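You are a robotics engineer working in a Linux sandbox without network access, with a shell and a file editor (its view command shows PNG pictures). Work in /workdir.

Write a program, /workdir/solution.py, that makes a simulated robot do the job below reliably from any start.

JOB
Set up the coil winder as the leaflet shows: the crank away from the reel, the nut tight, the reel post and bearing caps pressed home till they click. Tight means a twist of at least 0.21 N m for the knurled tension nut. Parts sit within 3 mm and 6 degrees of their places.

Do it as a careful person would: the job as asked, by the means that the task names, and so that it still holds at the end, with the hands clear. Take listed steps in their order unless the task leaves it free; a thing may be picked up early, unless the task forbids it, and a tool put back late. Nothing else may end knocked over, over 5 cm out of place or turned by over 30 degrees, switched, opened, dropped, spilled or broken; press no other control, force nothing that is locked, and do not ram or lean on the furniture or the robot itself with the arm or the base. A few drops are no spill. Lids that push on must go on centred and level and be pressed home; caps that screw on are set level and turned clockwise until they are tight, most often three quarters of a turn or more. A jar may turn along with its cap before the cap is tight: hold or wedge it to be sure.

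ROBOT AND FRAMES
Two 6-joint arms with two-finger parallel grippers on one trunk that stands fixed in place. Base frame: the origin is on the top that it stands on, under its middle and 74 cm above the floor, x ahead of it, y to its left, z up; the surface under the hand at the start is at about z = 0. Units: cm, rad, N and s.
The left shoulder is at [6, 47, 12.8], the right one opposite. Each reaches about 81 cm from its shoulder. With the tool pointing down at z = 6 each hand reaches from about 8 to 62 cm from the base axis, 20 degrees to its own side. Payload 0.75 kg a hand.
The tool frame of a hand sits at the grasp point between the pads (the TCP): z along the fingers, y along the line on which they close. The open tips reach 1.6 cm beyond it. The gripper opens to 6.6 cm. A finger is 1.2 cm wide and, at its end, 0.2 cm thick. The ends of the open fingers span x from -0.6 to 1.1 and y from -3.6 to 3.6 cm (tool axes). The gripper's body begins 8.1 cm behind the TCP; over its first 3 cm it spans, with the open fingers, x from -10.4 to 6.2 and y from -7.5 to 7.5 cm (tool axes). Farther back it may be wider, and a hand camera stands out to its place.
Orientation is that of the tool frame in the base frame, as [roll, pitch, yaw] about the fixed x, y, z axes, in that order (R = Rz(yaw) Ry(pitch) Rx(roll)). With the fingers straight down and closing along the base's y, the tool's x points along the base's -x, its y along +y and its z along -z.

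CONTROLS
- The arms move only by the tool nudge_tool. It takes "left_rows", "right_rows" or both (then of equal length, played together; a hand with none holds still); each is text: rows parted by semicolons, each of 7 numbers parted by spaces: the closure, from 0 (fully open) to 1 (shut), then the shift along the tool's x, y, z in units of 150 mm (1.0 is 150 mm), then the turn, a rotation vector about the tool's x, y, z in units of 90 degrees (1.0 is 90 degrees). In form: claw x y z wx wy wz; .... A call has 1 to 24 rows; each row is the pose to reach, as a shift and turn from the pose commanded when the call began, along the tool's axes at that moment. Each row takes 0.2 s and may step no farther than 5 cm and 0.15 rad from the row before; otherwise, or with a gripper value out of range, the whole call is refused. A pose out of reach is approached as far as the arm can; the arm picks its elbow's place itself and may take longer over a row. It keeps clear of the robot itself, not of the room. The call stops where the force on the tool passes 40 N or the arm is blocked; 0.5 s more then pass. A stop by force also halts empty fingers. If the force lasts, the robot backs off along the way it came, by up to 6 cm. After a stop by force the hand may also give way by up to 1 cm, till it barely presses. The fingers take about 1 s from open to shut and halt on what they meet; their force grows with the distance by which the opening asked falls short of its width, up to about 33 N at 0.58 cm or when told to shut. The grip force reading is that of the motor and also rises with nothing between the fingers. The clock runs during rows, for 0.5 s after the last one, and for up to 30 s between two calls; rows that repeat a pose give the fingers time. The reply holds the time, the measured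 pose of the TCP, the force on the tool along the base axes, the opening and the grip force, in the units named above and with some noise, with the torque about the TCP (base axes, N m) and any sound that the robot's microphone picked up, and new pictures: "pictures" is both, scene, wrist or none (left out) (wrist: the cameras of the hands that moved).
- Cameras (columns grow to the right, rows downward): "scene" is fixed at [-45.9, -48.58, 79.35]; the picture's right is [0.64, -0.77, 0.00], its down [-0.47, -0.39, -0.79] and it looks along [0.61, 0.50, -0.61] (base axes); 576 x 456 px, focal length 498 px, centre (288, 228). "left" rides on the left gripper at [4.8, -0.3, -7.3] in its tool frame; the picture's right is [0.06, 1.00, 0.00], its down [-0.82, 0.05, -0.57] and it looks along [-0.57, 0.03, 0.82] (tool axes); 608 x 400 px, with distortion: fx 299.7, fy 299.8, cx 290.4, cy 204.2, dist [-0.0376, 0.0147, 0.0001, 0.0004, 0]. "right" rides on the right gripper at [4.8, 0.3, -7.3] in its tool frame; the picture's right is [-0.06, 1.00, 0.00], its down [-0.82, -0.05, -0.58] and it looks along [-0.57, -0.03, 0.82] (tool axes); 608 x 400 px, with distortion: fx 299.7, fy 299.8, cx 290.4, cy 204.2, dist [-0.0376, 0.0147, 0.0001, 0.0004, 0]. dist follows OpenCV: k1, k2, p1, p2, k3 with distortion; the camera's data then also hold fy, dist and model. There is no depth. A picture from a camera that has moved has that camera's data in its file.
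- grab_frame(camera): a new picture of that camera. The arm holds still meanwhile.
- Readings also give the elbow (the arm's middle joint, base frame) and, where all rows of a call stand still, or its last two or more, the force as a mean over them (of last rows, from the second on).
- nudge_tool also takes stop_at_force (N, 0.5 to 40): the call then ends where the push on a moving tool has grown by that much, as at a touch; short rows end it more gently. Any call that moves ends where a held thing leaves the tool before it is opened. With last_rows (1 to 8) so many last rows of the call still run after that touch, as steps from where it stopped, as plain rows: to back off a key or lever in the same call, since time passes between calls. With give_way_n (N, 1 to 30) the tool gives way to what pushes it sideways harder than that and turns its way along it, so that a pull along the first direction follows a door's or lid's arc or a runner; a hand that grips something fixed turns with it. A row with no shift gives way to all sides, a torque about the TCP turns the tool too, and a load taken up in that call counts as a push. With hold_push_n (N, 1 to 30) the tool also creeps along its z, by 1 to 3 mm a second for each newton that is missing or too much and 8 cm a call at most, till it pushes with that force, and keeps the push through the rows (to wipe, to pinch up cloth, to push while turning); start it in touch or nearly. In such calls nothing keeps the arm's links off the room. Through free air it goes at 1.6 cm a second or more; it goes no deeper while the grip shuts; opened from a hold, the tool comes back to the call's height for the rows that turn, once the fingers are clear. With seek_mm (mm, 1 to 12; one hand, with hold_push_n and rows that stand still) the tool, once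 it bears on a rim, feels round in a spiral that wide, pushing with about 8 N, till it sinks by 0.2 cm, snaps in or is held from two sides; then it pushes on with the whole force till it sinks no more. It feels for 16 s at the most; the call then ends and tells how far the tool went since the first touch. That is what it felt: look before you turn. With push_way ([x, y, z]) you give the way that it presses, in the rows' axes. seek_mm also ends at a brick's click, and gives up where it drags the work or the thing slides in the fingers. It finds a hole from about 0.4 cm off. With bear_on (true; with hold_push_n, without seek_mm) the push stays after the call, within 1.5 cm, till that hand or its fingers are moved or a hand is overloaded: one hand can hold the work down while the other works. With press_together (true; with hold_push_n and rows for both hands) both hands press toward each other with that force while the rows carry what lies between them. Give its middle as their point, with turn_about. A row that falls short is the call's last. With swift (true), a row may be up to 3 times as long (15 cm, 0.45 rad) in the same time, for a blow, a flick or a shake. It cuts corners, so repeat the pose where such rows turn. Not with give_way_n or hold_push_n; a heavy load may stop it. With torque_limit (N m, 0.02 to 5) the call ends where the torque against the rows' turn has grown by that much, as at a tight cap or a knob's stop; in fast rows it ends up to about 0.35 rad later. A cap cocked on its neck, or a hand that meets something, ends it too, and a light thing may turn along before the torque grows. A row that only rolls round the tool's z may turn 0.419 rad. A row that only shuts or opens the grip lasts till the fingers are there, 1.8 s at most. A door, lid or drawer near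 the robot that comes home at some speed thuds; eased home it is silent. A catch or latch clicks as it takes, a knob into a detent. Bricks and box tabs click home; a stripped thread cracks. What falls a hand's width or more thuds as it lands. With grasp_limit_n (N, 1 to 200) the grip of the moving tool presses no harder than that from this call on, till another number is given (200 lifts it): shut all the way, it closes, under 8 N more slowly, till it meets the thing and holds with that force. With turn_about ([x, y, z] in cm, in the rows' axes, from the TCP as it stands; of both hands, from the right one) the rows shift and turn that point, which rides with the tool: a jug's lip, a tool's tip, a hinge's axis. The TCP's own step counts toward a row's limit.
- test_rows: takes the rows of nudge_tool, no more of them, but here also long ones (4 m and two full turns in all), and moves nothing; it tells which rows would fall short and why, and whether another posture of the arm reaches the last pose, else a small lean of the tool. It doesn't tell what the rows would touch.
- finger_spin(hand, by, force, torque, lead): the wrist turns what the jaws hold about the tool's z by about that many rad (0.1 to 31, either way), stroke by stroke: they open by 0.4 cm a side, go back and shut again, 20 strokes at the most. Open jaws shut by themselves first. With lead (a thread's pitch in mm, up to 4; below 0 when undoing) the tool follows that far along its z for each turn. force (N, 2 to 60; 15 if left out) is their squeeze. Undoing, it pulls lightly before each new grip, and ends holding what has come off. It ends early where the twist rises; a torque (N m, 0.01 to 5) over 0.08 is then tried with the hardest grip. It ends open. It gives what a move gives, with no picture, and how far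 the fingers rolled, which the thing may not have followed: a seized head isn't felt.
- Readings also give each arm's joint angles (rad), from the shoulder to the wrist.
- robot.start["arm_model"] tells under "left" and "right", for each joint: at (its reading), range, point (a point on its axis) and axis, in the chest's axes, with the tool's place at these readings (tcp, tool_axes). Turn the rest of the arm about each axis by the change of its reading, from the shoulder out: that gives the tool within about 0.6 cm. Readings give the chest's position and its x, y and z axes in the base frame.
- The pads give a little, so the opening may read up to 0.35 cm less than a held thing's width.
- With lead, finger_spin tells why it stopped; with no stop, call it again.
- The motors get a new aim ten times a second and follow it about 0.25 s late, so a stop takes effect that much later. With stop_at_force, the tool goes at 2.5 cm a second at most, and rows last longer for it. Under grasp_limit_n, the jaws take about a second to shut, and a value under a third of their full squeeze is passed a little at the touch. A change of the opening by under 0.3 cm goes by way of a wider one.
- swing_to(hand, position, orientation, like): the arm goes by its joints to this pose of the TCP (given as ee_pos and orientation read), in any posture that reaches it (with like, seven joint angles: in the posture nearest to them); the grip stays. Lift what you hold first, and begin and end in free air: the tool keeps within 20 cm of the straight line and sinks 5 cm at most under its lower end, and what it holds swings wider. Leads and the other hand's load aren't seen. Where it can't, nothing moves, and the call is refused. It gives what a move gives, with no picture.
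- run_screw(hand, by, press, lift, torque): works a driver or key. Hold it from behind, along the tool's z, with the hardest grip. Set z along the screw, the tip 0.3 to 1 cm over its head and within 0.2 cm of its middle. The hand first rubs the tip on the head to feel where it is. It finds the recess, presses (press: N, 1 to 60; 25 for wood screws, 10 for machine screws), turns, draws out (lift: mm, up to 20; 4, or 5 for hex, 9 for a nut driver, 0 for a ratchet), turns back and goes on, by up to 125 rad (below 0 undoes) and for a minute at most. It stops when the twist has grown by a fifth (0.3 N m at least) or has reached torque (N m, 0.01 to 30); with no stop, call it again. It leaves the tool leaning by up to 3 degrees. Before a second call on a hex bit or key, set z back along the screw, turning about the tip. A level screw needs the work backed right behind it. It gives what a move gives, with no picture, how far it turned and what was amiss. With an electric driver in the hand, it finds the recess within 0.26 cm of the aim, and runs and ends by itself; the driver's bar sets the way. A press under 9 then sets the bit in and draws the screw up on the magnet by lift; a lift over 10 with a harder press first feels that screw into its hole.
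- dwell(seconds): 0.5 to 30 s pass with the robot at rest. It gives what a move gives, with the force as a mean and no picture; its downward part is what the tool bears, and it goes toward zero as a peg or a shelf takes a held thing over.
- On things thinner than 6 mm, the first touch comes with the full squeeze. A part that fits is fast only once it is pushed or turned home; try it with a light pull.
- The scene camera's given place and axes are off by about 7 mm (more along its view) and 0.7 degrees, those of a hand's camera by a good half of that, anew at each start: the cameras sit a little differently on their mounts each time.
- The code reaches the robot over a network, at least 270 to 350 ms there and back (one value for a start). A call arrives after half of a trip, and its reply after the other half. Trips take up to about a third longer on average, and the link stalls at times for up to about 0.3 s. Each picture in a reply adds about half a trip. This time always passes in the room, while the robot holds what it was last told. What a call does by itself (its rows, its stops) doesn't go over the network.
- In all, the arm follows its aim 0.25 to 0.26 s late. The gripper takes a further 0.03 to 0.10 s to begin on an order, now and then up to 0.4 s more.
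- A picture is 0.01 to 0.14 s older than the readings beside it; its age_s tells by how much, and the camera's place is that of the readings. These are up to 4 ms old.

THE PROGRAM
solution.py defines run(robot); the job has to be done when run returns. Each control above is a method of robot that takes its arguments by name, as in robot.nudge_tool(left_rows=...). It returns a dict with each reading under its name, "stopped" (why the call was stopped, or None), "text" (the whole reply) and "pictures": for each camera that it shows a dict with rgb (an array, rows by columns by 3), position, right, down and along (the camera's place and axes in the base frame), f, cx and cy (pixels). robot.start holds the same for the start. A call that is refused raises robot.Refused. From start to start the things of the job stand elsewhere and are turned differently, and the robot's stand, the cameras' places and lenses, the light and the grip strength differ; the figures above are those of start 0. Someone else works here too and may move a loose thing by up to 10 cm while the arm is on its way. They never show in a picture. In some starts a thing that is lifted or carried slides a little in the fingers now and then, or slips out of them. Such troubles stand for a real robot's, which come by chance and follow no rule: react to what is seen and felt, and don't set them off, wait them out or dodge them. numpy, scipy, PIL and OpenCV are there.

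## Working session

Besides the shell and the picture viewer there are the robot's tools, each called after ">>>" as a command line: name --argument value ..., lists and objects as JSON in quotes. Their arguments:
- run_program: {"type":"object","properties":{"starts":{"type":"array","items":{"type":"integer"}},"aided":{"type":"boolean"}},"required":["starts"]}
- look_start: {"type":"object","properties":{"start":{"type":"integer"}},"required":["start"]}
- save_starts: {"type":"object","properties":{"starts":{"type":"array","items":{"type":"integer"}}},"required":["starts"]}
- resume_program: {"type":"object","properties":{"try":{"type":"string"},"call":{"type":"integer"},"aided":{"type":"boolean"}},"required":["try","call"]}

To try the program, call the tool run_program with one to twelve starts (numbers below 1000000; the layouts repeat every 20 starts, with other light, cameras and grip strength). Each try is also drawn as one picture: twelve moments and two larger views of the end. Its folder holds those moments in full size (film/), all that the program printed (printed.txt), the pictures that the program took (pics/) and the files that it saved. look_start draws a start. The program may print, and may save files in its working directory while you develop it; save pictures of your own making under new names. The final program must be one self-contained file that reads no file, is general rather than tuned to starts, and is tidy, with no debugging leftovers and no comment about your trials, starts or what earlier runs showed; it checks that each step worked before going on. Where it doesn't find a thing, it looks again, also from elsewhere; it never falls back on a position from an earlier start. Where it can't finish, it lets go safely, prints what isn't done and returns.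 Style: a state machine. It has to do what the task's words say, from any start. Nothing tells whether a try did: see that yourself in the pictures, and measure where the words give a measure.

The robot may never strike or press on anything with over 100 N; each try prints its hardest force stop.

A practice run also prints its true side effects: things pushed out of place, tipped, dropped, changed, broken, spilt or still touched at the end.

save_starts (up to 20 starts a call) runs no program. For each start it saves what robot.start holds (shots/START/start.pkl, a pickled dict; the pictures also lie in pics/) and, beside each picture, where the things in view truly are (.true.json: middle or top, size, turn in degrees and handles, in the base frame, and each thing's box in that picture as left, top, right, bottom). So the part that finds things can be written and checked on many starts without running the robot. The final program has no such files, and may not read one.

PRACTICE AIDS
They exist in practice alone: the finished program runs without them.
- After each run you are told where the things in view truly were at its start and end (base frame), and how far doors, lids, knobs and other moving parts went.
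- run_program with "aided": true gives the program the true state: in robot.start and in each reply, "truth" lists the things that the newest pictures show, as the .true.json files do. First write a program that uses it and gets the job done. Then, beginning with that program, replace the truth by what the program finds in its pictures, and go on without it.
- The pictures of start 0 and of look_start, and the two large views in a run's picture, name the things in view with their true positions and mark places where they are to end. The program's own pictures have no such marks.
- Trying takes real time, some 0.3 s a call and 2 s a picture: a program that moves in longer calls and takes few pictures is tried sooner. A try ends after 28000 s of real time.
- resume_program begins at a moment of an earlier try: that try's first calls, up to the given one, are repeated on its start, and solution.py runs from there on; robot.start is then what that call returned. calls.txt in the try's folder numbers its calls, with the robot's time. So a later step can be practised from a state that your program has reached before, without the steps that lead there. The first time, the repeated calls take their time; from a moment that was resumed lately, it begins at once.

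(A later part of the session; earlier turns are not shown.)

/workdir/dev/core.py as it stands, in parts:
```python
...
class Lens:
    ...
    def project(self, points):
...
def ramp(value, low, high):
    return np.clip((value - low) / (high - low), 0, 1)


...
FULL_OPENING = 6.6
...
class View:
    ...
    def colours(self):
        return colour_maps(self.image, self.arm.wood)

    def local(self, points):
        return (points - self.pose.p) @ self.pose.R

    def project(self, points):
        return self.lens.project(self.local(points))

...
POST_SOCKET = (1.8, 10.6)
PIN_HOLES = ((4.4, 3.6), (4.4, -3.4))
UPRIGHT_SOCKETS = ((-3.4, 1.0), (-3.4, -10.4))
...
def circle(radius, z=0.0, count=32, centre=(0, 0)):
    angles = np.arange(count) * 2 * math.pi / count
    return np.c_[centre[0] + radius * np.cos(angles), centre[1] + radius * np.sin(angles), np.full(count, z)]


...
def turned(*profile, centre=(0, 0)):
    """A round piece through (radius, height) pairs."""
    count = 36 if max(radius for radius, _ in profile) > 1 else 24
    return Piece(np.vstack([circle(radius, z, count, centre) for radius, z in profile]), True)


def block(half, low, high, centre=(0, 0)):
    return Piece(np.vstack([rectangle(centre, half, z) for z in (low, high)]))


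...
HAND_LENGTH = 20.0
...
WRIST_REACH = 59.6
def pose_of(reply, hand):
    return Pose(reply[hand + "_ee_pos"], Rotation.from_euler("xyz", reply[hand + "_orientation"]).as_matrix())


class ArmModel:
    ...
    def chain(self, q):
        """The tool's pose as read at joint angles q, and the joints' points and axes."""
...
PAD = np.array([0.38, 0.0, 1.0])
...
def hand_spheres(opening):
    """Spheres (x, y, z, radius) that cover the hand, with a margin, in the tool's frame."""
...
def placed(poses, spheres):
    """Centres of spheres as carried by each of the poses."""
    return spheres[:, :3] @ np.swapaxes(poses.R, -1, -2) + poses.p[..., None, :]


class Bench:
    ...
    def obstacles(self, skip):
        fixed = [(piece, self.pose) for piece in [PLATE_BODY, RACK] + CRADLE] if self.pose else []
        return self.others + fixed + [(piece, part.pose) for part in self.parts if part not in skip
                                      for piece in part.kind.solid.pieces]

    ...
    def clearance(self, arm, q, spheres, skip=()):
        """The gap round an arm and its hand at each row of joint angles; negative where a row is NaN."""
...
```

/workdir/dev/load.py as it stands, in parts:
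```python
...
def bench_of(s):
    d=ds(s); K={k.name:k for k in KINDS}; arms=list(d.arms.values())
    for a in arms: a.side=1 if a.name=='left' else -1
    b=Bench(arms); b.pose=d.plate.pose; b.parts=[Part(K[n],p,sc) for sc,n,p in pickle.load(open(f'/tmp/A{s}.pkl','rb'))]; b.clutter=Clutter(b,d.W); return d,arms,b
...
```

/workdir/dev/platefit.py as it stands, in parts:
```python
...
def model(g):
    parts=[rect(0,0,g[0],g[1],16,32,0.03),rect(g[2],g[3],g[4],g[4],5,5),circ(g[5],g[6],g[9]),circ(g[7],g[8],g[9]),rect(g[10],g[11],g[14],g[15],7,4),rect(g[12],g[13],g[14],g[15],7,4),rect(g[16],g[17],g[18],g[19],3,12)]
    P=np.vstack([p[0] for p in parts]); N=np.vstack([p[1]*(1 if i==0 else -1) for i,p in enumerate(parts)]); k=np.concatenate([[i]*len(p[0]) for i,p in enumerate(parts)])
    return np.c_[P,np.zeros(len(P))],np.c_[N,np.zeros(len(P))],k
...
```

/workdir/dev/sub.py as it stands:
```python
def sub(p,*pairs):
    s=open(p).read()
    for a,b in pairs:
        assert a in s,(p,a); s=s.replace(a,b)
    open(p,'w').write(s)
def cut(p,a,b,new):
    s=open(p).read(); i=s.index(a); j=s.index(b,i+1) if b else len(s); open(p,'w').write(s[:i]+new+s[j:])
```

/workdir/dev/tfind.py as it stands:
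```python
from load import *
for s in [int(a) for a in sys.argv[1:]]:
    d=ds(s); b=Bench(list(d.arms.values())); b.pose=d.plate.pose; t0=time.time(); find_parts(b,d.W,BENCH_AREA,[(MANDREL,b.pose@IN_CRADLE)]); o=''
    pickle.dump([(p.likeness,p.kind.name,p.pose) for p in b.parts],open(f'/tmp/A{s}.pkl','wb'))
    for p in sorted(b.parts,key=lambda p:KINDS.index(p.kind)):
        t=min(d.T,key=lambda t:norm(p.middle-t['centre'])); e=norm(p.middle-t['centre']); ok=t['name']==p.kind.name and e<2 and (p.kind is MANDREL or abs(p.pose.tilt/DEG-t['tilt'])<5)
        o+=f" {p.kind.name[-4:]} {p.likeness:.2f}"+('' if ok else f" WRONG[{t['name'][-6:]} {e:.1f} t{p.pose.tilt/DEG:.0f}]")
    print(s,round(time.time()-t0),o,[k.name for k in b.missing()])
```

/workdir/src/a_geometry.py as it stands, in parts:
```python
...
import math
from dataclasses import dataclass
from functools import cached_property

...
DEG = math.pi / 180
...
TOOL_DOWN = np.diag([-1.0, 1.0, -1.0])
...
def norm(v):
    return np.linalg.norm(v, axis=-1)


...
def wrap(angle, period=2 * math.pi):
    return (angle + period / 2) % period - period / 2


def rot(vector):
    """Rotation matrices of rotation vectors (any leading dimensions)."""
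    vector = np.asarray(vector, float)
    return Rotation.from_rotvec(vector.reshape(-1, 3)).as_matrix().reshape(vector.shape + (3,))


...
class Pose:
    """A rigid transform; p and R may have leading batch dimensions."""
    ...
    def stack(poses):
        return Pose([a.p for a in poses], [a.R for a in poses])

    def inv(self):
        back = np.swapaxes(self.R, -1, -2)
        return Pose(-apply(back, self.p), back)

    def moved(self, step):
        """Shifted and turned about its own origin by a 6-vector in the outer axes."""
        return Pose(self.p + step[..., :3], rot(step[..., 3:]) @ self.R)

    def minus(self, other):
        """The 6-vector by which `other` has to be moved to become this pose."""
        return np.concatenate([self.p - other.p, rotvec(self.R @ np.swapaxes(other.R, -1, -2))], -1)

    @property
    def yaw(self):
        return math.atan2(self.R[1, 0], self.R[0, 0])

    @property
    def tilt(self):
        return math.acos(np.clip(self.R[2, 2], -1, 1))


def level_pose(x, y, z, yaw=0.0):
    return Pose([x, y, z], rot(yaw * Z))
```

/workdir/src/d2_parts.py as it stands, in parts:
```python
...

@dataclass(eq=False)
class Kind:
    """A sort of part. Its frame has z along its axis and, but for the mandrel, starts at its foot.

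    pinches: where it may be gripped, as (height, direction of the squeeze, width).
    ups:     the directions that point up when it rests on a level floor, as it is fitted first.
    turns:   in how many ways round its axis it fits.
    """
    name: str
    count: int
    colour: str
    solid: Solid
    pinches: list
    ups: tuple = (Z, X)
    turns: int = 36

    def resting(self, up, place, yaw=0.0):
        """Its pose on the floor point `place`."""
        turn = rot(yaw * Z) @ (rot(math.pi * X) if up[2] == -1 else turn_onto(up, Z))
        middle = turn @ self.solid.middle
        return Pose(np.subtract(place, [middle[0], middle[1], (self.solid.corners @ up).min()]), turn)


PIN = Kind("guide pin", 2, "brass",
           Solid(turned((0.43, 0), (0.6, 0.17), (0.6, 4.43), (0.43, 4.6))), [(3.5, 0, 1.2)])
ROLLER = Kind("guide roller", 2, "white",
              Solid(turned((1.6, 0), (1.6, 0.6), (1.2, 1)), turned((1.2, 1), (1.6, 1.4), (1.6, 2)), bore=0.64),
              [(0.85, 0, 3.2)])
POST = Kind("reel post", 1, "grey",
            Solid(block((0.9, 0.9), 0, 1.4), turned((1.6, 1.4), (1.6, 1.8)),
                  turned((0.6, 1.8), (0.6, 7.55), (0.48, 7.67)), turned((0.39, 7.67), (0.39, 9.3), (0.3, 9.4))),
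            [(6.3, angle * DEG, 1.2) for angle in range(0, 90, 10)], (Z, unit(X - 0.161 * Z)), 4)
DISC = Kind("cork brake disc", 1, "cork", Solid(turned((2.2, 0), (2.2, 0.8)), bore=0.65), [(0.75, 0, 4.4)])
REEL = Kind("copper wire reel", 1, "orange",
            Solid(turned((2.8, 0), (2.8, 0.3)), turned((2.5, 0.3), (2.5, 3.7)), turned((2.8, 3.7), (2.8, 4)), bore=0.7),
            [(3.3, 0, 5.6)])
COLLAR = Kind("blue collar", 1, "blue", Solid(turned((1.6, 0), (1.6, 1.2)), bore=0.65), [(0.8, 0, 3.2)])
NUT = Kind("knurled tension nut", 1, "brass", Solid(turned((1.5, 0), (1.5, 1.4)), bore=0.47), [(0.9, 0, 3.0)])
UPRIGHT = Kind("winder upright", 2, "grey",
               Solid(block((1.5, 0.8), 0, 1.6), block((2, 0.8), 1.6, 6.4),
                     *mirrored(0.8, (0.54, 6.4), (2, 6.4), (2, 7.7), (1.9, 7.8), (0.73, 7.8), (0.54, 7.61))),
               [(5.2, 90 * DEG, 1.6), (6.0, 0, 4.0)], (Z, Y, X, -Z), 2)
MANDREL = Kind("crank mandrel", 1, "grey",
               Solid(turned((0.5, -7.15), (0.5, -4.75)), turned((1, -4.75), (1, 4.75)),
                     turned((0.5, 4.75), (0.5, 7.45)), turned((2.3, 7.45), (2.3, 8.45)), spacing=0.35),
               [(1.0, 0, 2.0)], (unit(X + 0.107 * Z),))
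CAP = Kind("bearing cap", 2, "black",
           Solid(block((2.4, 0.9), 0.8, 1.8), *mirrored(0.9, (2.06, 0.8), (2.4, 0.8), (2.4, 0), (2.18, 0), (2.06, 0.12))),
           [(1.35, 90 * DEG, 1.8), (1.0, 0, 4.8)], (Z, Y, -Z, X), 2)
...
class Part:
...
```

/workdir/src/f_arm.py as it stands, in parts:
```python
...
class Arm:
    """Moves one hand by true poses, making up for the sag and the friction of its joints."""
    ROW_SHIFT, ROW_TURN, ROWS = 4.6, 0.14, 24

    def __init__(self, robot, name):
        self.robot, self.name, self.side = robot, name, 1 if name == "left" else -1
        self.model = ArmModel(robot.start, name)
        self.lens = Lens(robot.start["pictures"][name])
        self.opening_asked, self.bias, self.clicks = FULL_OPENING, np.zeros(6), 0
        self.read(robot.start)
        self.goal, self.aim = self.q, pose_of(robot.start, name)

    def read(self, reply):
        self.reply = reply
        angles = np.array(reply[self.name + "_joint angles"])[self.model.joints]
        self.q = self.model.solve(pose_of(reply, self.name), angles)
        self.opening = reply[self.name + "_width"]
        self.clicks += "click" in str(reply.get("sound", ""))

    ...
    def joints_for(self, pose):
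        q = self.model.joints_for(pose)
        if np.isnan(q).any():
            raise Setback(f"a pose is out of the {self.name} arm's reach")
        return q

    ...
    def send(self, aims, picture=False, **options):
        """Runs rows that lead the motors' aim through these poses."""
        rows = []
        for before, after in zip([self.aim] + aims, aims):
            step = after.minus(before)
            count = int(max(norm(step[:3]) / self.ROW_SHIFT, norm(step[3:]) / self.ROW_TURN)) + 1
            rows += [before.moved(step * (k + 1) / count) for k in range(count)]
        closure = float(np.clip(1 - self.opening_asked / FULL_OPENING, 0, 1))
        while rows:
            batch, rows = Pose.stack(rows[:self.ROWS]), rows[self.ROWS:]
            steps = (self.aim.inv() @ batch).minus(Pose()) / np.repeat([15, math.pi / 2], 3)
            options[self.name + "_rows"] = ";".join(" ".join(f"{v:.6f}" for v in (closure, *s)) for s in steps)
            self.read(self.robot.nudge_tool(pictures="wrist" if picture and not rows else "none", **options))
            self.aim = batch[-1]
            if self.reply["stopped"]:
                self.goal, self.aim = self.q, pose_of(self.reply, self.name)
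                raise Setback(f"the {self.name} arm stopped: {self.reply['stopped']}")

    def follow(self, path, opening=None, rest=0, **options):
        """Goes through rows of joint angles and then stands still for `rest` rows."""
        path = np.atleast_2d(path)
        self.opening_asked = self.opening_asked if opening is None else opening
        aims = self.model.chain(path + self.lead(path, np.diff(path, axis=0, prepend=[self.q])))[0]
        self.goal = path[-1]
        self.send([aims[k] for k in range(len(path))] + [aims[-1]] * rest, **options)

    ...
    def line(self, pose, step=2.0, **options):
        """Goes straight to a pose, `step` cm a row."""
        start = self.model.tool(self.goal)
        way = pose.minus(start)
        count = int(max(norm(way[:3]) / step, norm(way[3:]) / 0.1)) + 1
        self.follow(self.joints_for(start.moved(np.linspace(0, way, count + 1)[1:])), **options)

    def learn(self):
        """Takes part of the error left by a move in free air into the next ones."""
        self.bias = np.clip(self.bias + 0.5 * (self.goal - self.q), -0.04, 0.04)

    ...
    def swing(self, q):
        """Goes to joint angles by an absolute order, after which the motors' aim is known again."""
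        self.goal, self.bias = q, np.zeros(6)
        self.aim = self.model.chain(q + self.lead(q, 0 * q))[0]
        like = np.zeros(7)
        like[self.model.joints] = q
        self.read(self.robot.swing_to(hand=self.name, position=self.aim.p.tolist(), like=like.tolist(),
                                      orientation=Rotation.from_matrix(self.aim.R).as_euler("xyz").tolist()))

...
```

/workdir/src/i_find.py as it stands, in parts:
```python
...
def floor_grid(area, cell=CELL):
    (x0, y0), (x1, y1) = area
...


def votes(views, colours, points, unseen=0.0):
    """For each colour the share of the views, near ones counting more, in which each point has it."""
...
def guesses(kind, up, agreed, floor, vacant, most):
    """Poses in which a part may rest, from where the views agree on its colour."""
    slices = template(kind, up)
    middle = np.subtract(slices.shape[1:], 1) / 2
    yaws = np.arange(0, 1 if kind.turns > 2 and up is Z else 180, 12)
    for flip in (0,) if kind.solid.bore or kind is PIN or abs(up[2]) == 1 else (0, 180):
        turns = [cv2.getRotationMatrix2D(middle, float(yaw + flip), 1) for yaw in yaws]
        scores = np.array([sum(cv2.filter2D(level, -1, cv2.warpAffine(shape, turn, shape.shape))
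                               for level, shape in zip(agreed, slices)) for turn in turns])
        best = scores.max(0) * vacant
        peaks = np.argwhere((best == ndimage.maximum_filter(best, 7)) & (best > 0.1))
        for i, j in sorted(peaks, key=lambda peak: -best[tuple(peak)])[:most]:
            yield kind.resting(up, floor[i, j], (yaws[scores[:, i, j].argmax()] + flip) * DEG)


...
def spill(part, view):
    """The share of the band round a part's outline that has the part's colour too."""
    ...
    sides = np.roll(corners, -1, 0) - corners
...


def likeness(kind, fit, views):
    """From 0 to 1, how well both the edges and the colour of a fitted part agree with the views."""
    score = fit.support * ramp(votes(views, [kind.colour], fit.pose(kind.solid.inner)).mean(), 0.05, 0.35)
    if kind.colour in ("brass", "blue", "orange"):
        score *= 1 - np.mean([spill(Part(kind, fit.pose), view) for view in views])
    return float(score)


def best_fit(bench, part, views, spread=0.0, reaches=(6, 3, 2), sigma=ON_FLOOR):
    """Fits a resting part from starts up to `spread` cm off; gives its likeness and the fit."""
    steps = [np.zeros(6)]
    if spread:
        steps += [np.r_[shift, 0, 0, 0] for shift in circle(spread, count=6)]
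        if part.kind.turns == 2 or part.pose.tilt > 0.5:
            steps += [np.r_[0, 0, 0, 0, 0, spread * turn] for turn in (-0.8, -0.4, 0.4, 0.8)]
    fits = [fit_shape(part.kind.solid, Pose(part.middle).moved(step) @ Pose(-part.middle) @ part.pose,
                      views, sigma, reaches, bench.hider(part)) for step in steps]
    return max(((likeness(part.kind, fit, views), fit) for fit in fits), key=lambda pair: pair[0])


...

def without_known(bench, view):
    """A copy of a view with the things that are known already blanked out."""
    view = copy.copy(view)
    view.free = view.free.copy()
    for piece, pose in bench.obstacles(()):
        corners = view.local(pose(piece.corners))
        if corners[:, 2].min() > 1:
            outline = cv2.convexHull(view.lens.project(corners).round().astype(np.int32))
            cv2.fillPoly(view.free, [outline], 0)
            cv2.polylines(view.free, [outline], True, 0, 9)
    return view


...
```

View /workdir/v/a.jpg

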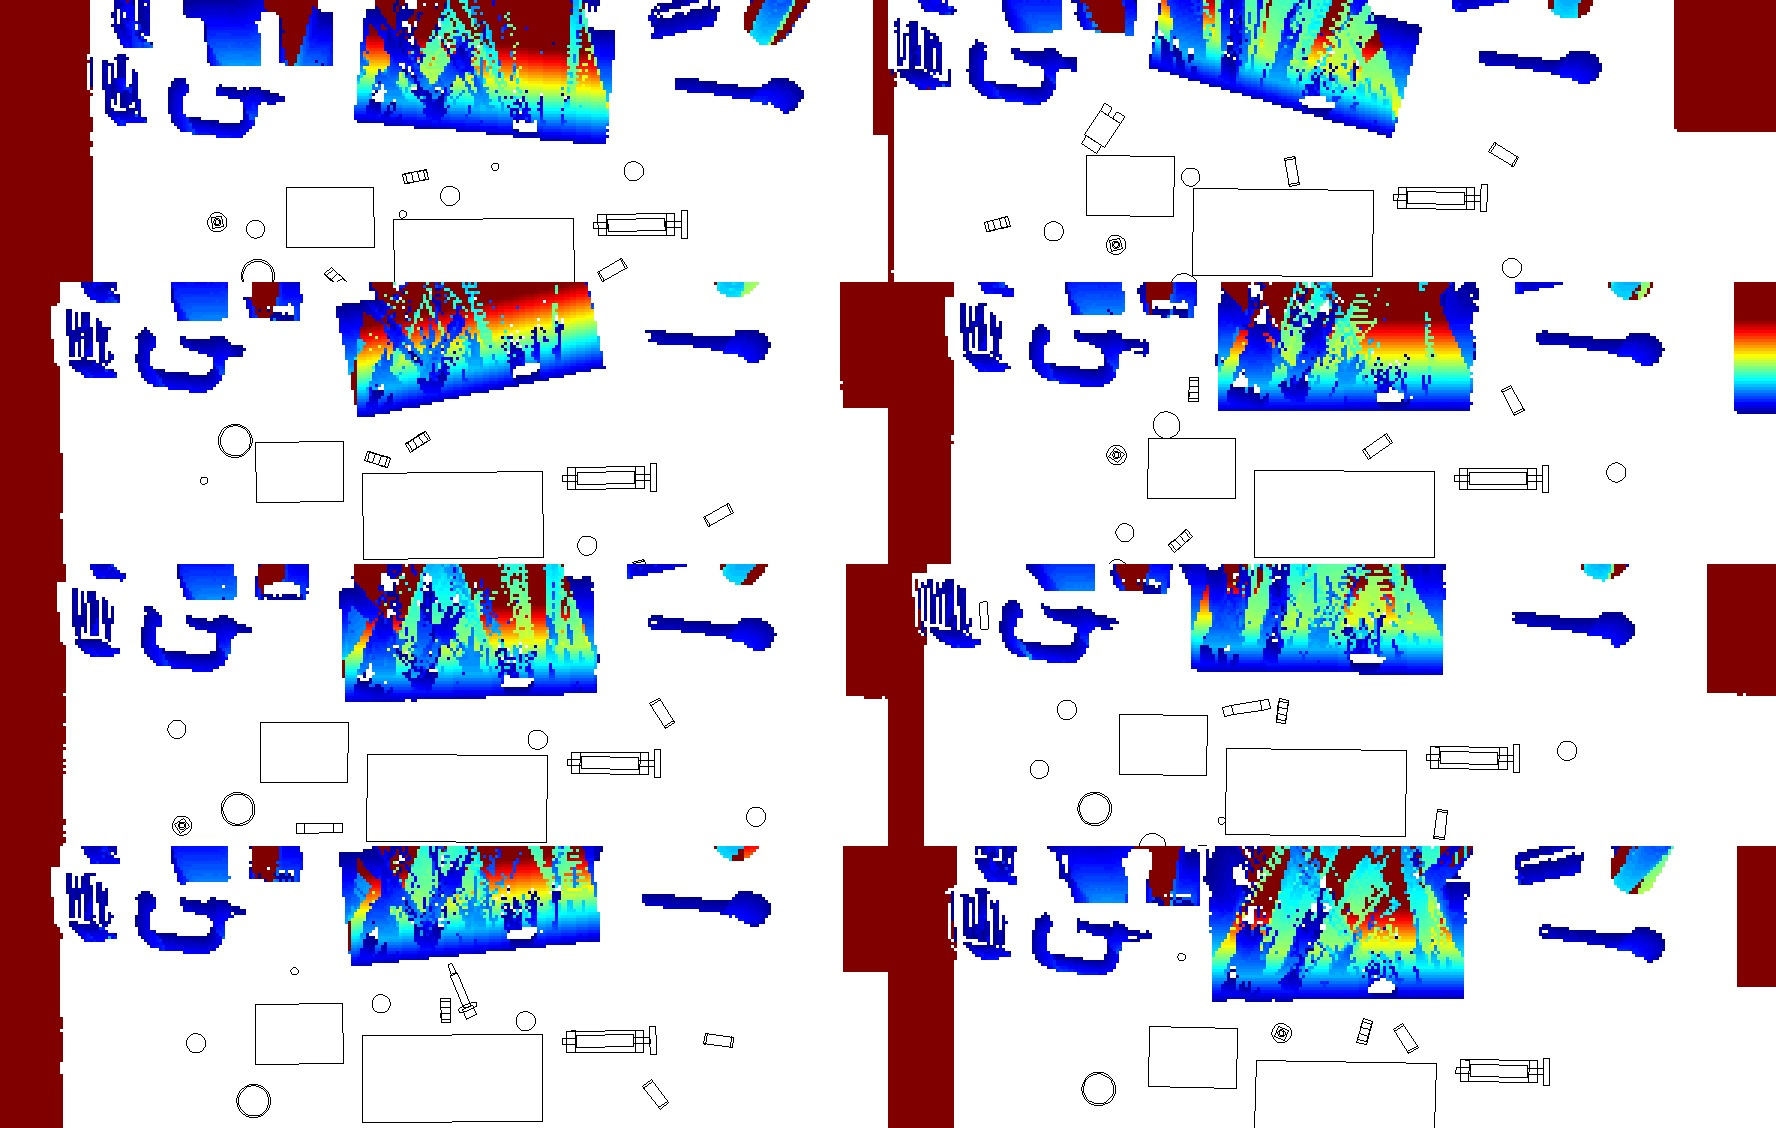

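```bash
cd /workdir; ./py - <<'E'
from sub import *
cut('src/i_find.py','def without_known',None,'''def bare_wood(bench, view):
    """A copy of a view with the known things blanked out and only broad patches counted as wood."""
    view = copy.copy(view)
    view.colours = {"wood": cv2.morphologyEx(view.colours["wood"], cv2.MORPH_OPEN, np.ones((7, 7)))}
    view.free = view.free.copy()
    for piece, pose in bench.obstacles(()):
        corners = view.local(pose(piece.corners))
        if corners[:, 2].min() > 1:
            outline = cv2.convexHull(view.lens.project(corners).round().astype(np.int32))
            cv2.fillPoly(view.free, [outline], 0)
            cv2.polylines(view.free, [outline], True, 0, 9)
    return view


class Clutter:
    """The room that the leaflet, the wall and other things may fill, carved out of the survey's views."""
    STEP, AREA = 0.5, ((19, -74), (66, 74))

    def __init__(self, bench, views):
        views = [bare_wood(bench, view) for view in views]
        floor, heights = floor_grid(self.AREA, self.STEP), np.arange(0, 32, self.STEP)
        filled = votes(views, ["wood"], floor, unseen=1)[0] < 0.25
        labels = ndimage.label(filled)[0]
        filled &= np.bincount(labels.ravel())[labels] > 30
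        leaflet, top = self.leaflet_top(filled, floor, bench.pose.p[1]), np.zeros(filled.shape)
        for height in heights:
            filled[filled] = votes(views, ["wood"], floor[filled] + height * Z)[0] < 0.25
            top += self.STEP * filled
        empty = heights >= np.where(leaflet > 0, leaflet, top)[..., None]
        self.field = (self.STEP * (ndimage.distance_transform_edt(empty) - 0.5)).astype(np.float32)

    @staticmethod
    def leaflet_top(filled, floor, middle):
        """The height of the leaflet, which leans back from a straight foot behind the plate; zero beside it."""
        front = floor[filled.argmax(0), np.arange(filled.shape[1]), :2].astype(np.float32)
        aside = abs(front[:, 1] - middle)
        along, point = cv2.fitLine(front[aside < 16], cv2.DIST_L1, 0, 0.01, 0.01).reshape(2, 2)
        back = np.sign(along[1]) * np.array([along[1], -along[0]])
        foot = front[(abs((front - point) @ back) < 0.8) & (aside < 28) & filled.any(0)] @ along
        if len(foot) < 50:
            return np.zeros(filled.shape)
        within = abs(floor[..., :2] @ along - (foot.min() + foot.max()) / 2) < np.ptp(foot) / 2 + 0.5
        return within * np.clip(0.8 + 1.85 * (floor[..., :2] - point) @ back, 0, 28)

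    def distance(self, points):
        cells = (points - np.r_[self.AREA[0], 0]) / self.STEP
        return ndimage.map_coordinates(self.field, np.moveaxis(cells, -1, 0), order=1, mode="nearest")
''')
cut('src/i_find.py','    score = fit.support * ramp','def best_fit','''    share = votes(views, [kind.colour], fit.pose(kind.solid.inner)).mean()
    if kind.colour not in ("brass", "blue", "orange"):
        return float(fit.support * ramp(share, 0.05, 0.35))
    return float(fit.support * ramp(share, 0.1, 0.65) * (1 - np.mean([spill(Part(kind, fit.pose), view) for view in views])))


''')
sub('src/d2_parts.py',("block((0.9, 0.9), 0, 1.4), turned((1.6, 1.4), (1.6, 1.8)),\n                  turned((0.6, 1.8),","block((0.9, 0.9), 0, 1.5), turned((1.6, 1.5), (1.6, 1.9)),\n                  turned((0.6, 1.9),"),
("    def resting(self",'''    @property
    def reversible(self):
        return self.solid.bore > 0 or len(self.solid.pieces) == 1

    @cached_property
    def turnings(self):
        """The turns about its axis that leave it as it was."""
        return Pose(np.zeros((self.turns, 3)), rot(np.arange(self.turns)[:, None] * 2 * math.pi / self.turns * Z))

    def resting(self'''))
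open('src/d2_parts.py','a').write('''

@dataclass(eq=False)
class Step:
    """A part's seat in the plate's frame, how far it slides to get there, and whether it clicks home."""
    kind: Kind
    seat: Pose
    depth: float
    clicks: bool = False


NUT_TRAVEL, NUT_PITCH = 0.7, 0.125
LEAFLET = [*(Step(PIN, Pose([*hole, -1.6]), 1.6) for hole in PIN_HOLES),
           *(Step(ROLLER, Pose([*hole, 0]), 3.0) for hole in PIN_HOLES),
           Step(POST, Pose([*POST_SOCKET, -1.5]), 1.5, True),
           Step(DISC, Pose([*POST_SOCKET, 0.4]), 7.5),
           Step(REEL, Pose([*POST_SOCKET, 1.2]), 6.7),
           Step(COLLAR, Pose([*POST_SOCKET, 5.2]), 2.7),
           Step(NUT, Pose([*POST_SOCKET, 6.4 + NUT_TRAVEL]), 0.8),
           *(Step(UPRIGHT, Pose([*socket, -1.6]), 1.6) for socket in UPRIGHT_SOCKETS),
           Step(MANDREL, Pose([*np.mean(UPRIGHT_SOCKETS, 0), 5.3], rot(90 * DEG * X)), 1.4),
           *(Step(CAP, Pose([*socket, 5.4]), 0.8, True) for socket in UPRIGHT_SOCKETS)]
''')
sub('src/i_find.py',("kind.solid.bore or kind is PIN or abs","kind.reversible or abs"))
sub('src/a_geometry.py',("import dataclass\n","import dataclass, replace\n"))
cut('src/h_plan.py','\n\n# ---',None,'''

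# ---------------------------------------------------------------------------------- planning a move

LEANS = np.add.outer([0, 90, 180, 270], [0, 10, -10, 20, -20, 35, -35, 45]).ravel() * DEG
EASY_MOVE, EXTRA_MOVE = 3.0, 2.5


@dataclass
class Move:
    """Takes a part from `source` to `target`, with the tool at `hold` in the part's frame."""
    part: Part
    arm: Arm
    source: Pose
    hold: Pose
    width: float
    opening: float
    cost: float
    target: Pose = None
    to_seat: bool = False


def cheapest(moves):
    return min(filter(None, moves), key=lambda move: move.cost, default=None)


def workable(tools, slant=5.5 * DEG):
    """Which tool poses point down enough and close along a level line."""
    return (tools.R[..., 2, 2] < -math.cos(57 * DEG)) & (abs(tools.R[..., 2, 1]) < slant)


def hand_costs(bench, arm, tools, opening, lift, skip=()):
    """How awkward each tool pose is, counting the way up from it; infinite where it is impossible."""
    spheres = hand_spheres(opening)
    low, high = arm.model.joints_for(tools), arm.model.joints_for(tools + lift * Z)
    low[np.isnan(high)] = high[np.isnan(low)] = np.nan
    gap = np.minimum(bench.clearance(arm, low, spheres, skip), bench.clearance(arm, high, spheres, skip))
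    stretch = norm(tools.p + lift * Z - HAND_LENGTH * tools.R[..., 2] - arm.model.shoulder)
    roll = np.maximum(abs(low[:, 5]), abs(high[:, 5]))
    cost = 4 * np.exp(-gap / 0.3) - 0.2 * gap + 0.2 * np.maximum(stretch - 55, 0) + 0.05 * roll
    return np.where((gap > 0) & (stretch < WRIST_REACH - 0.6) & (roll < 2.85), cost, np.inf)


def lean_costs(tools):
    return 1.5 * np.arccos(np.clip(-tools.R[..., 2, 2], -1, 1)) + 8 * abs(tools.R[..., 2, 1])


def holds(kind, pose):
    """Ways to pinch a part: the poses that it may be taken to have, the tool's pose for each, and the width."""
    poses = pose @ kind.turnings
    if kind.reversible and abs(pose.R[2, 2]) < 0.99:
        poses = Pose.stack([*poses, *(poses @ Pose(kind.solid.height * Z, rot(math.pi * X)))])
    floor = pose(kind.solid.corners)[:, 2].min()
    for (height, direction, width), lean in itertools.product(kind.pinches, LEANS):
        axes = rot((direction - math.pi / 2) * Z) @ rot(lean * Y) @ TOOL_DOWN
        hold, spheres = Pose(height * Z - axes @ PAD, axes), hand_spheres(width)
        sources, body = poses[workable(poses @ hold, 25 * DEG if kind.turns == 2 else 5.5 * DEG)], spheres[:, 3] > 1
        if len(sources.p) and (kind.solid.distance(hold(spheres[body, :3])) > spheres[body, 3] + 0.5).all():
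            tools = sources @ hold
            lowest = placed(tools, spheres[:12])[..., 2].min(-1, keepdims=True)
            yield sources, tools + np.maximum(floor + 0.13 - lowest, 0) * Z, width


def pickups(bench, arms, part, pose, skip=()):
    """The best way to take a part from a pose for each arm, pinch and lean, cheapest first."""
    moves = []
    for (sources, tools, width), arm in itertools.product(holds(part.kind, pose), arms):
        openings = np.minimum(width + np.array([1.6, 0.7]), FULL_OPENING)
        costs = lean_costs(tools) + [hand_costs(bench, arm, tools, opening, 4, [part, *skip]) + penalty
                                     for opening, penalty in zip(openings, (0, 0.7))]
        tight, k = np.unravel_index(costs.argmin(), costs.shape)
        if costs.min() < np.inf:
            moves.append(Move(part, arm, sources[k], sources[k].inv() @ tools[k], width, openings[tight], costs.min()))
    return sorted(moves, key=lambda move: move.cost)


def deliver(bench, moves, places, lift):
    """The cheapest of the pickups completed by one of the places, or None."""
    best = None
    for move in moves:
        if best and move.cost - 0.6 > best.cost:
            break
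        targets = Pose.stack(places)[:, None] @ move.part.kind.turnings
        targets = targets[workable(targets @ move.hold)]
        tools = targets @ move.hold
        costs = move.cost + lean_costs(tools) + hand_costs(
            bench, move.arm, tools, min(move.width + 0.9, FULL_OPENING), lift, [move.part])
        if costs.min(initial=np.inf) < (best.cost if best else np.inf):
            best = replace(move, cost=costs.min(), target=targets[costs.argmin()])
    return best


def free_spots(bench, part, up):
    """Level places between the arms, well apart and best first, with room for a part to rest."""
    radius = norm(part.kind.resting(up, (0, 0, 0))(part.kind.solid.corners)[:, :2]).max()
    spots = bench.floor(floor_grid(((8, -30), (41, 31)), 1.5).reshape(-1, 3))
    rims = bench.floor(spots[:, None] + circle(radius + 1.5, count=12))
    holes = bench.pose([(*hole, 0) for hole in (POST_SOCKET, *PIN_HOLES, *UPRIGHT_SOCKETS)])
    room = np.minimum(bench.clutter.distance(spots), norm(spots[:, None] - holes).min(1) - 0.5)
    for piece, pose in bench.obstacles([part]):
        room = np.where(spots[:, 2] < pose(piece.corners)[:, 2].max() - 0.2,
                        np.minimum(room, piece.distance(pose.inv()(spots + 0.4 * Z))), room)
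    good = (room > radius + 1.5) & (rims[..., 2] == spots[:, 2:]).all(1)
    order = np.argsort(0.25 * norm(spots[:, :2] - [19, 0]) - np.minimum(room - radius, 4))
    chosen = []
    for spot in spots[order[good[order]]]:
        if all(norm(spot - other) > 7 for other in chosen):
            chosen.append(spot)
    return chosen[:7]


def set_downs(bench, moves, part):
    """Moves that put a part on a free spot, upright ones first."""
    for up in part.kind.ups if moves else ():
        for spot in free_spots(bench, part, up):
            for yaws in np.arange(0, 360, 20).reshape(1 if up is Z else 6, -1) * DEG:
                move = deliver(bench, moves, [part.kind.resting(up, spot, yaw) for yaw in yaws], 4)
                if move:
                    yield move


def plan(bench, arms, part, step):
    """The next move toward a step's seat: straight there, to a free spot first, or a neighbour out of the way."""
    seat, lift = [bench.pose @ step.seat], step.depth + 2
    moves = pickups(bench, arms, part, part.pose)
    best = deliver(bench, moves, seat, lift)
    best = best and replace(best, to_seat=True)
    for count, first in enumerate(set_downs(bench, moves, part)):
        if best and best.cost < EASY_MOVE + 0.8 * count:
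            break
        second = deliver(bench, pickups(bench, arms, part, first.target), seat, lift)
        first.cost += EXTRA_MOVE + (second.cost if second else 30 + 5 * first.target.tilt)
        best = cheapest([best, first])
    for other in sorted(bench.parts, key=lambda other: norm(other.middle - part.middle))[1:4]:
        if not best and not other.fitted and len(pickups(bench, arms, part, part.pose, [other])) > len(moves):
            best = cheapest(itertools.islice(set_downs(bench, pickups(bench, arms, other, other.pose), other), 4))
            best = best and replace(best, cost=50)
    return best


def viewpoints(bench, arms, point, distance, slant, count):
    """An arm, and tool poses from which its camera sees a point from different sides."""
    sides = np.arange(0, 360, 15) * DEG
    sight = rot(-25 * DEG * Y) @ Z
    axes = rot(sides[:, None] * Z) @ TOOL_DOWN @ rot((25 * DEG - slant) * Y)
    options = []
    for arm in arms:
        tools = Pose(point - axes @ (arm.model.mount.p + distance * sight), axes)
        costs, chosen, total = hand_costs(bench, arm, tools, FULL_OPENING, 1), [], 0
        while len(chosen) < count and costs.min() < 1.5 + len(chosen):
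            chosen.append(costs.argmin())
            total += costs.min() - 10
            apart = abs(wrap(sides - sides[chosen[-1]]))
            costs = costs + np.where(apart < 0.6, np.inf, np.maximum(1.5 - apart, 0))
        chosen.sort(key=lambda k: arm.joints_for(tools[k])[5])
        options.append((total, arm, [tools[k] for k in chosen]))
    return min(options, key=lambda option: option[0])[1:]
''')
sub('src/f_arm.py',('''"click" in str(reply.get("sound", ""))''','''any(sound in reply.get("heard", "") for sound in ("snap", "click"))'''),
("    ROW_SHIFT, ROW_TURN, ROWS = 4.6, 0.14, 24\n","    ROW_SHIFT, ROW_TURN, ROWS = 4.6, 0.14, 24\n    STIFFNESS = np.array([4300, 26500, 22700, 7800, 3700, 1040])\n"),
('''    def learn(self):''','''    def give(self):
        """How far each joint's aim must be led for the fingers to press down with one newton."""
        tool, points, axes = self.model.chain(self.q + self.model.errors[:6])
        return -np.cross(axes, tool(PAD) - points)[:, 2] / self.STIFFNESS

    def press(self, force, **options):
        """Presses down where the hand is, free of side forces."""
        self.follow(self.q + np.outer([0.5, 1, 1], force * self.give()), **options)

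    def settle(self, pose, heights=(0.9, 0.55, 0.25, 0)):
        """Comes down on a pose in short steps, each making up for the error of the one before."""
        for height in heights:
            self.line(pose + height * Z)
            self.learn()

    def sink(self, pose, force):
        """Lowers the hand toward a pose, and beyond, till it bears on something; gives the height left."""
        sag = force * self.give() @ (self.give() * self.STIFFNESS)
        aim = self.model.tool(self.goal).p[2] - pose.p[2]
        while True:
            height = self.tool.p[2] - pose.p[2]
            if height - aim > sag or height < -0.8:
                return height
            aim -= min(1.35 * sag - (height - aim), 0.7)
            self.line(pose + aim * Z, step=0.4)

    def learn(self):'''),
("        self.opening_asked, self.bias, self.clicks = FULL_OPENING, np.zeros(6), 0\n","        self.opening_asked, self.bias, self.clicks = FULL_OPENING, np.zeros(6), 0\n        self.wood, self.aim_known = None, False\n"),
("                self.goal, self.aim = self.q, pose_of(self.reply, self.name)\n","                self.goal, self.aim, self.aim_known = self.q, pose_of(self.reply, self.name), False\n"),
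("        self.goal, self.bias = q, np.zeros(6)\n","        self.goal, self.bias, self.aim_known = q, np.zeros(6), True\n"))
E
python3 dev/build.py; ./py dev/tfind.py 33; cat > dev/tplan.py <<'E'
from load import *
for s in [int(a) for a in sys.argv[1:]]:
    d,arms,b=bench_of(s); o=''
    for st in LEAFLET:
        for i in range(4):
            t=time.time(); m=cheapest(plan(b,arms,p,st) for p in b.parts if p.kind is st.kind and not p.fitted)
            if not m: o+=f' {st.kind.name[-4:]} NONE;'; break
            o+=f" {m.part.kind.name[-4:]} {m.arm.name[0]} {m.cost:.1f} {180-(m.source@m.hold).tilt/DEG:.0f}/{180-(m.target@m.hold).tilt/DEG:.0f}"+(f' ({time.time()-t:.0f}s)' if time.time()-t>4 else '')+(';' if m.to_seat else f' ->{m.target.p.round().astype(int)} t{m.target.tilt/DEG:.0f}')
            m.part.pose=m.target
            if m.to_seat: m.part.fitted=True; break
    print(s,o)
E
(./py dev/tplan.py 20 22 25 8 > /tmp/o1 &  ./py dev/tplan.py 30 33 37 39; wait; cat /tmp/o1)
```

```text
33 29   pin 0.72  pin 0.60 ller 0.81 ller 0.73 post 0.78 disc 0.92 reel 0.82 llar 0.91  nut 0.80 ight 0.73 ight 0.66 drel 0.77  cap 0.86  cap 0.85 []
30   pin l -0.1 10/10;  pin r 1.7 35/35; ller r 1.9 0/0 (4s); ller r 2.1 0/0; post l -1.2 0/0; disc l 0.4 0/0 (4s); reel l -1.1 0/0; llar l 3.3 10/10;  nut l -0.7 0/0; ight l -1.1 0/0; ight l 2.8 45/45 ->[12  0  0] t0 ight r -1.0 0/0; drel r -0.8 0/0;  cap r -0.5 0/0;  cap r -0.1 0/0;
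33   pin l 0.7 0/0 (4s);  pin l 4.3 35/55; ller r 3.0 0/0 (6s) ->[14  0  0] t0 ller l 1.6 0/0 (6s); ller r 1.8 0/0; post l -1.2 0/0; disc l 0.1 0/0; reel l -1.1 0/0; llar l 1.9 0/0;  nut l -0.7 0/0; ight l -0.9 0/0 (4s); ight l 3.6 0/0 (4s) ->[11  1  2] t90 ight l 1.8 35/55; drel r -0.8 0/0;  cap r 0.1 0/0;  cap r -0.1 0/0;
37   pin l -0.8 0/0;  pin l 0.2 10/10; ller r 2.1 0/0; ller r 2.3 0/0; ight r 50.0 10/10 ->[14 -9  0] t0 post r 4.5 1/1 (5s) ->[ 13 -15   2] t99 post r 2.0 44/55; disc l 3.3 45/45 (7s); reel l -1.1 0/0; llar l 1.9 0/0;  nut l -0.4 0/0; ight r -1.2 0/0; ight l 0.5 20/20; drel r -0.8 0/0;  cap r -0.5 0/0;  cap r -0.2 0/0;
39   pin l -0.4 0/0;  pin l 1.0 20/20; ller r 1.6 0/0 (9s); ller r 1.8 0/0 (5s); post l 0.2 20/20 (5s); disc l 1.4 10/10 (6s); reel l -1.1 0/0; llar l 2.2 0/0;  nut l -0.7 0/0; ight l -1.2 0/0; ight r -1.0 0/0; drel r -0.8 0/0;  cap l 1.1 20/20;  cap r 3.1 20/20;
20   pin r -0.7 0/0;  pin l 1.9 20/20; ller r 1.6 0/0 (8s); ller r 2.5 0/0 (5s); post l -1.2 0/0; disc l 0.1 0/0; reel l -0.9 0/0; llar l 3.8 20/20;  nut l -0.6 0/0; ight l -0.6 10/10; ight r 0.4 20/20; drel r -0.8 0/0;  cap r 0.5 10/10;  cap l 4.5 0/0 ->[17 15  0] t0  cap l 1.8 35/35;
22   pin l -0.7 0/0;  pin l 2.0 35/55; ller l 2.1 0/0 (5s); ller r 3.0 10/10; post l -1.2 0/0; disc l 0.3 0/0; reel l -0.2 10/10; llar l 1.9 0/0;  nut l 1.7 0/0; ight l -1.2 0/0; ight l 3.8 0/0 ->[9 1 1] t90 ight r 2.3 35/55; drel r -0.6 0/0;  cap r 0.7 20/20;  cap l 3.0 0/0 ->[12  0  0] t0  cap r 0.9 0/0;
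25   pin l -0.8 0/0;  pin l 0.5 10/10; ller r 2.0 0/0 (4s); ller r 1.6 0/0; post l -1.2 0/0; disc l 0.3 0/0; reel l -1.0 0/0; llar l 1.9 0/0;  nut l -0.7 0/0; ight l -0.7 0/0; ight r 0.5 20/20; drel r -0.8 0/0;  cap r -0.5 0/0;  cap r -0.4 0/0;
8   pin l -0.8 0/0;  pin l 0.3 10/10; ller r 2.0 0/0; ller r 2.3 0/0; post l -1.2 0/0; disc l 1.1 0/0; reel l -1.1 0/0; llar l 1.9 0/0;  nut l -0.6 0/0; ight l -1.1 0/0; ight l 0.8 20/20; drel r -0.8 0/0;  cap r 0.2 0/0;  cap r 1.0 0/0;
```

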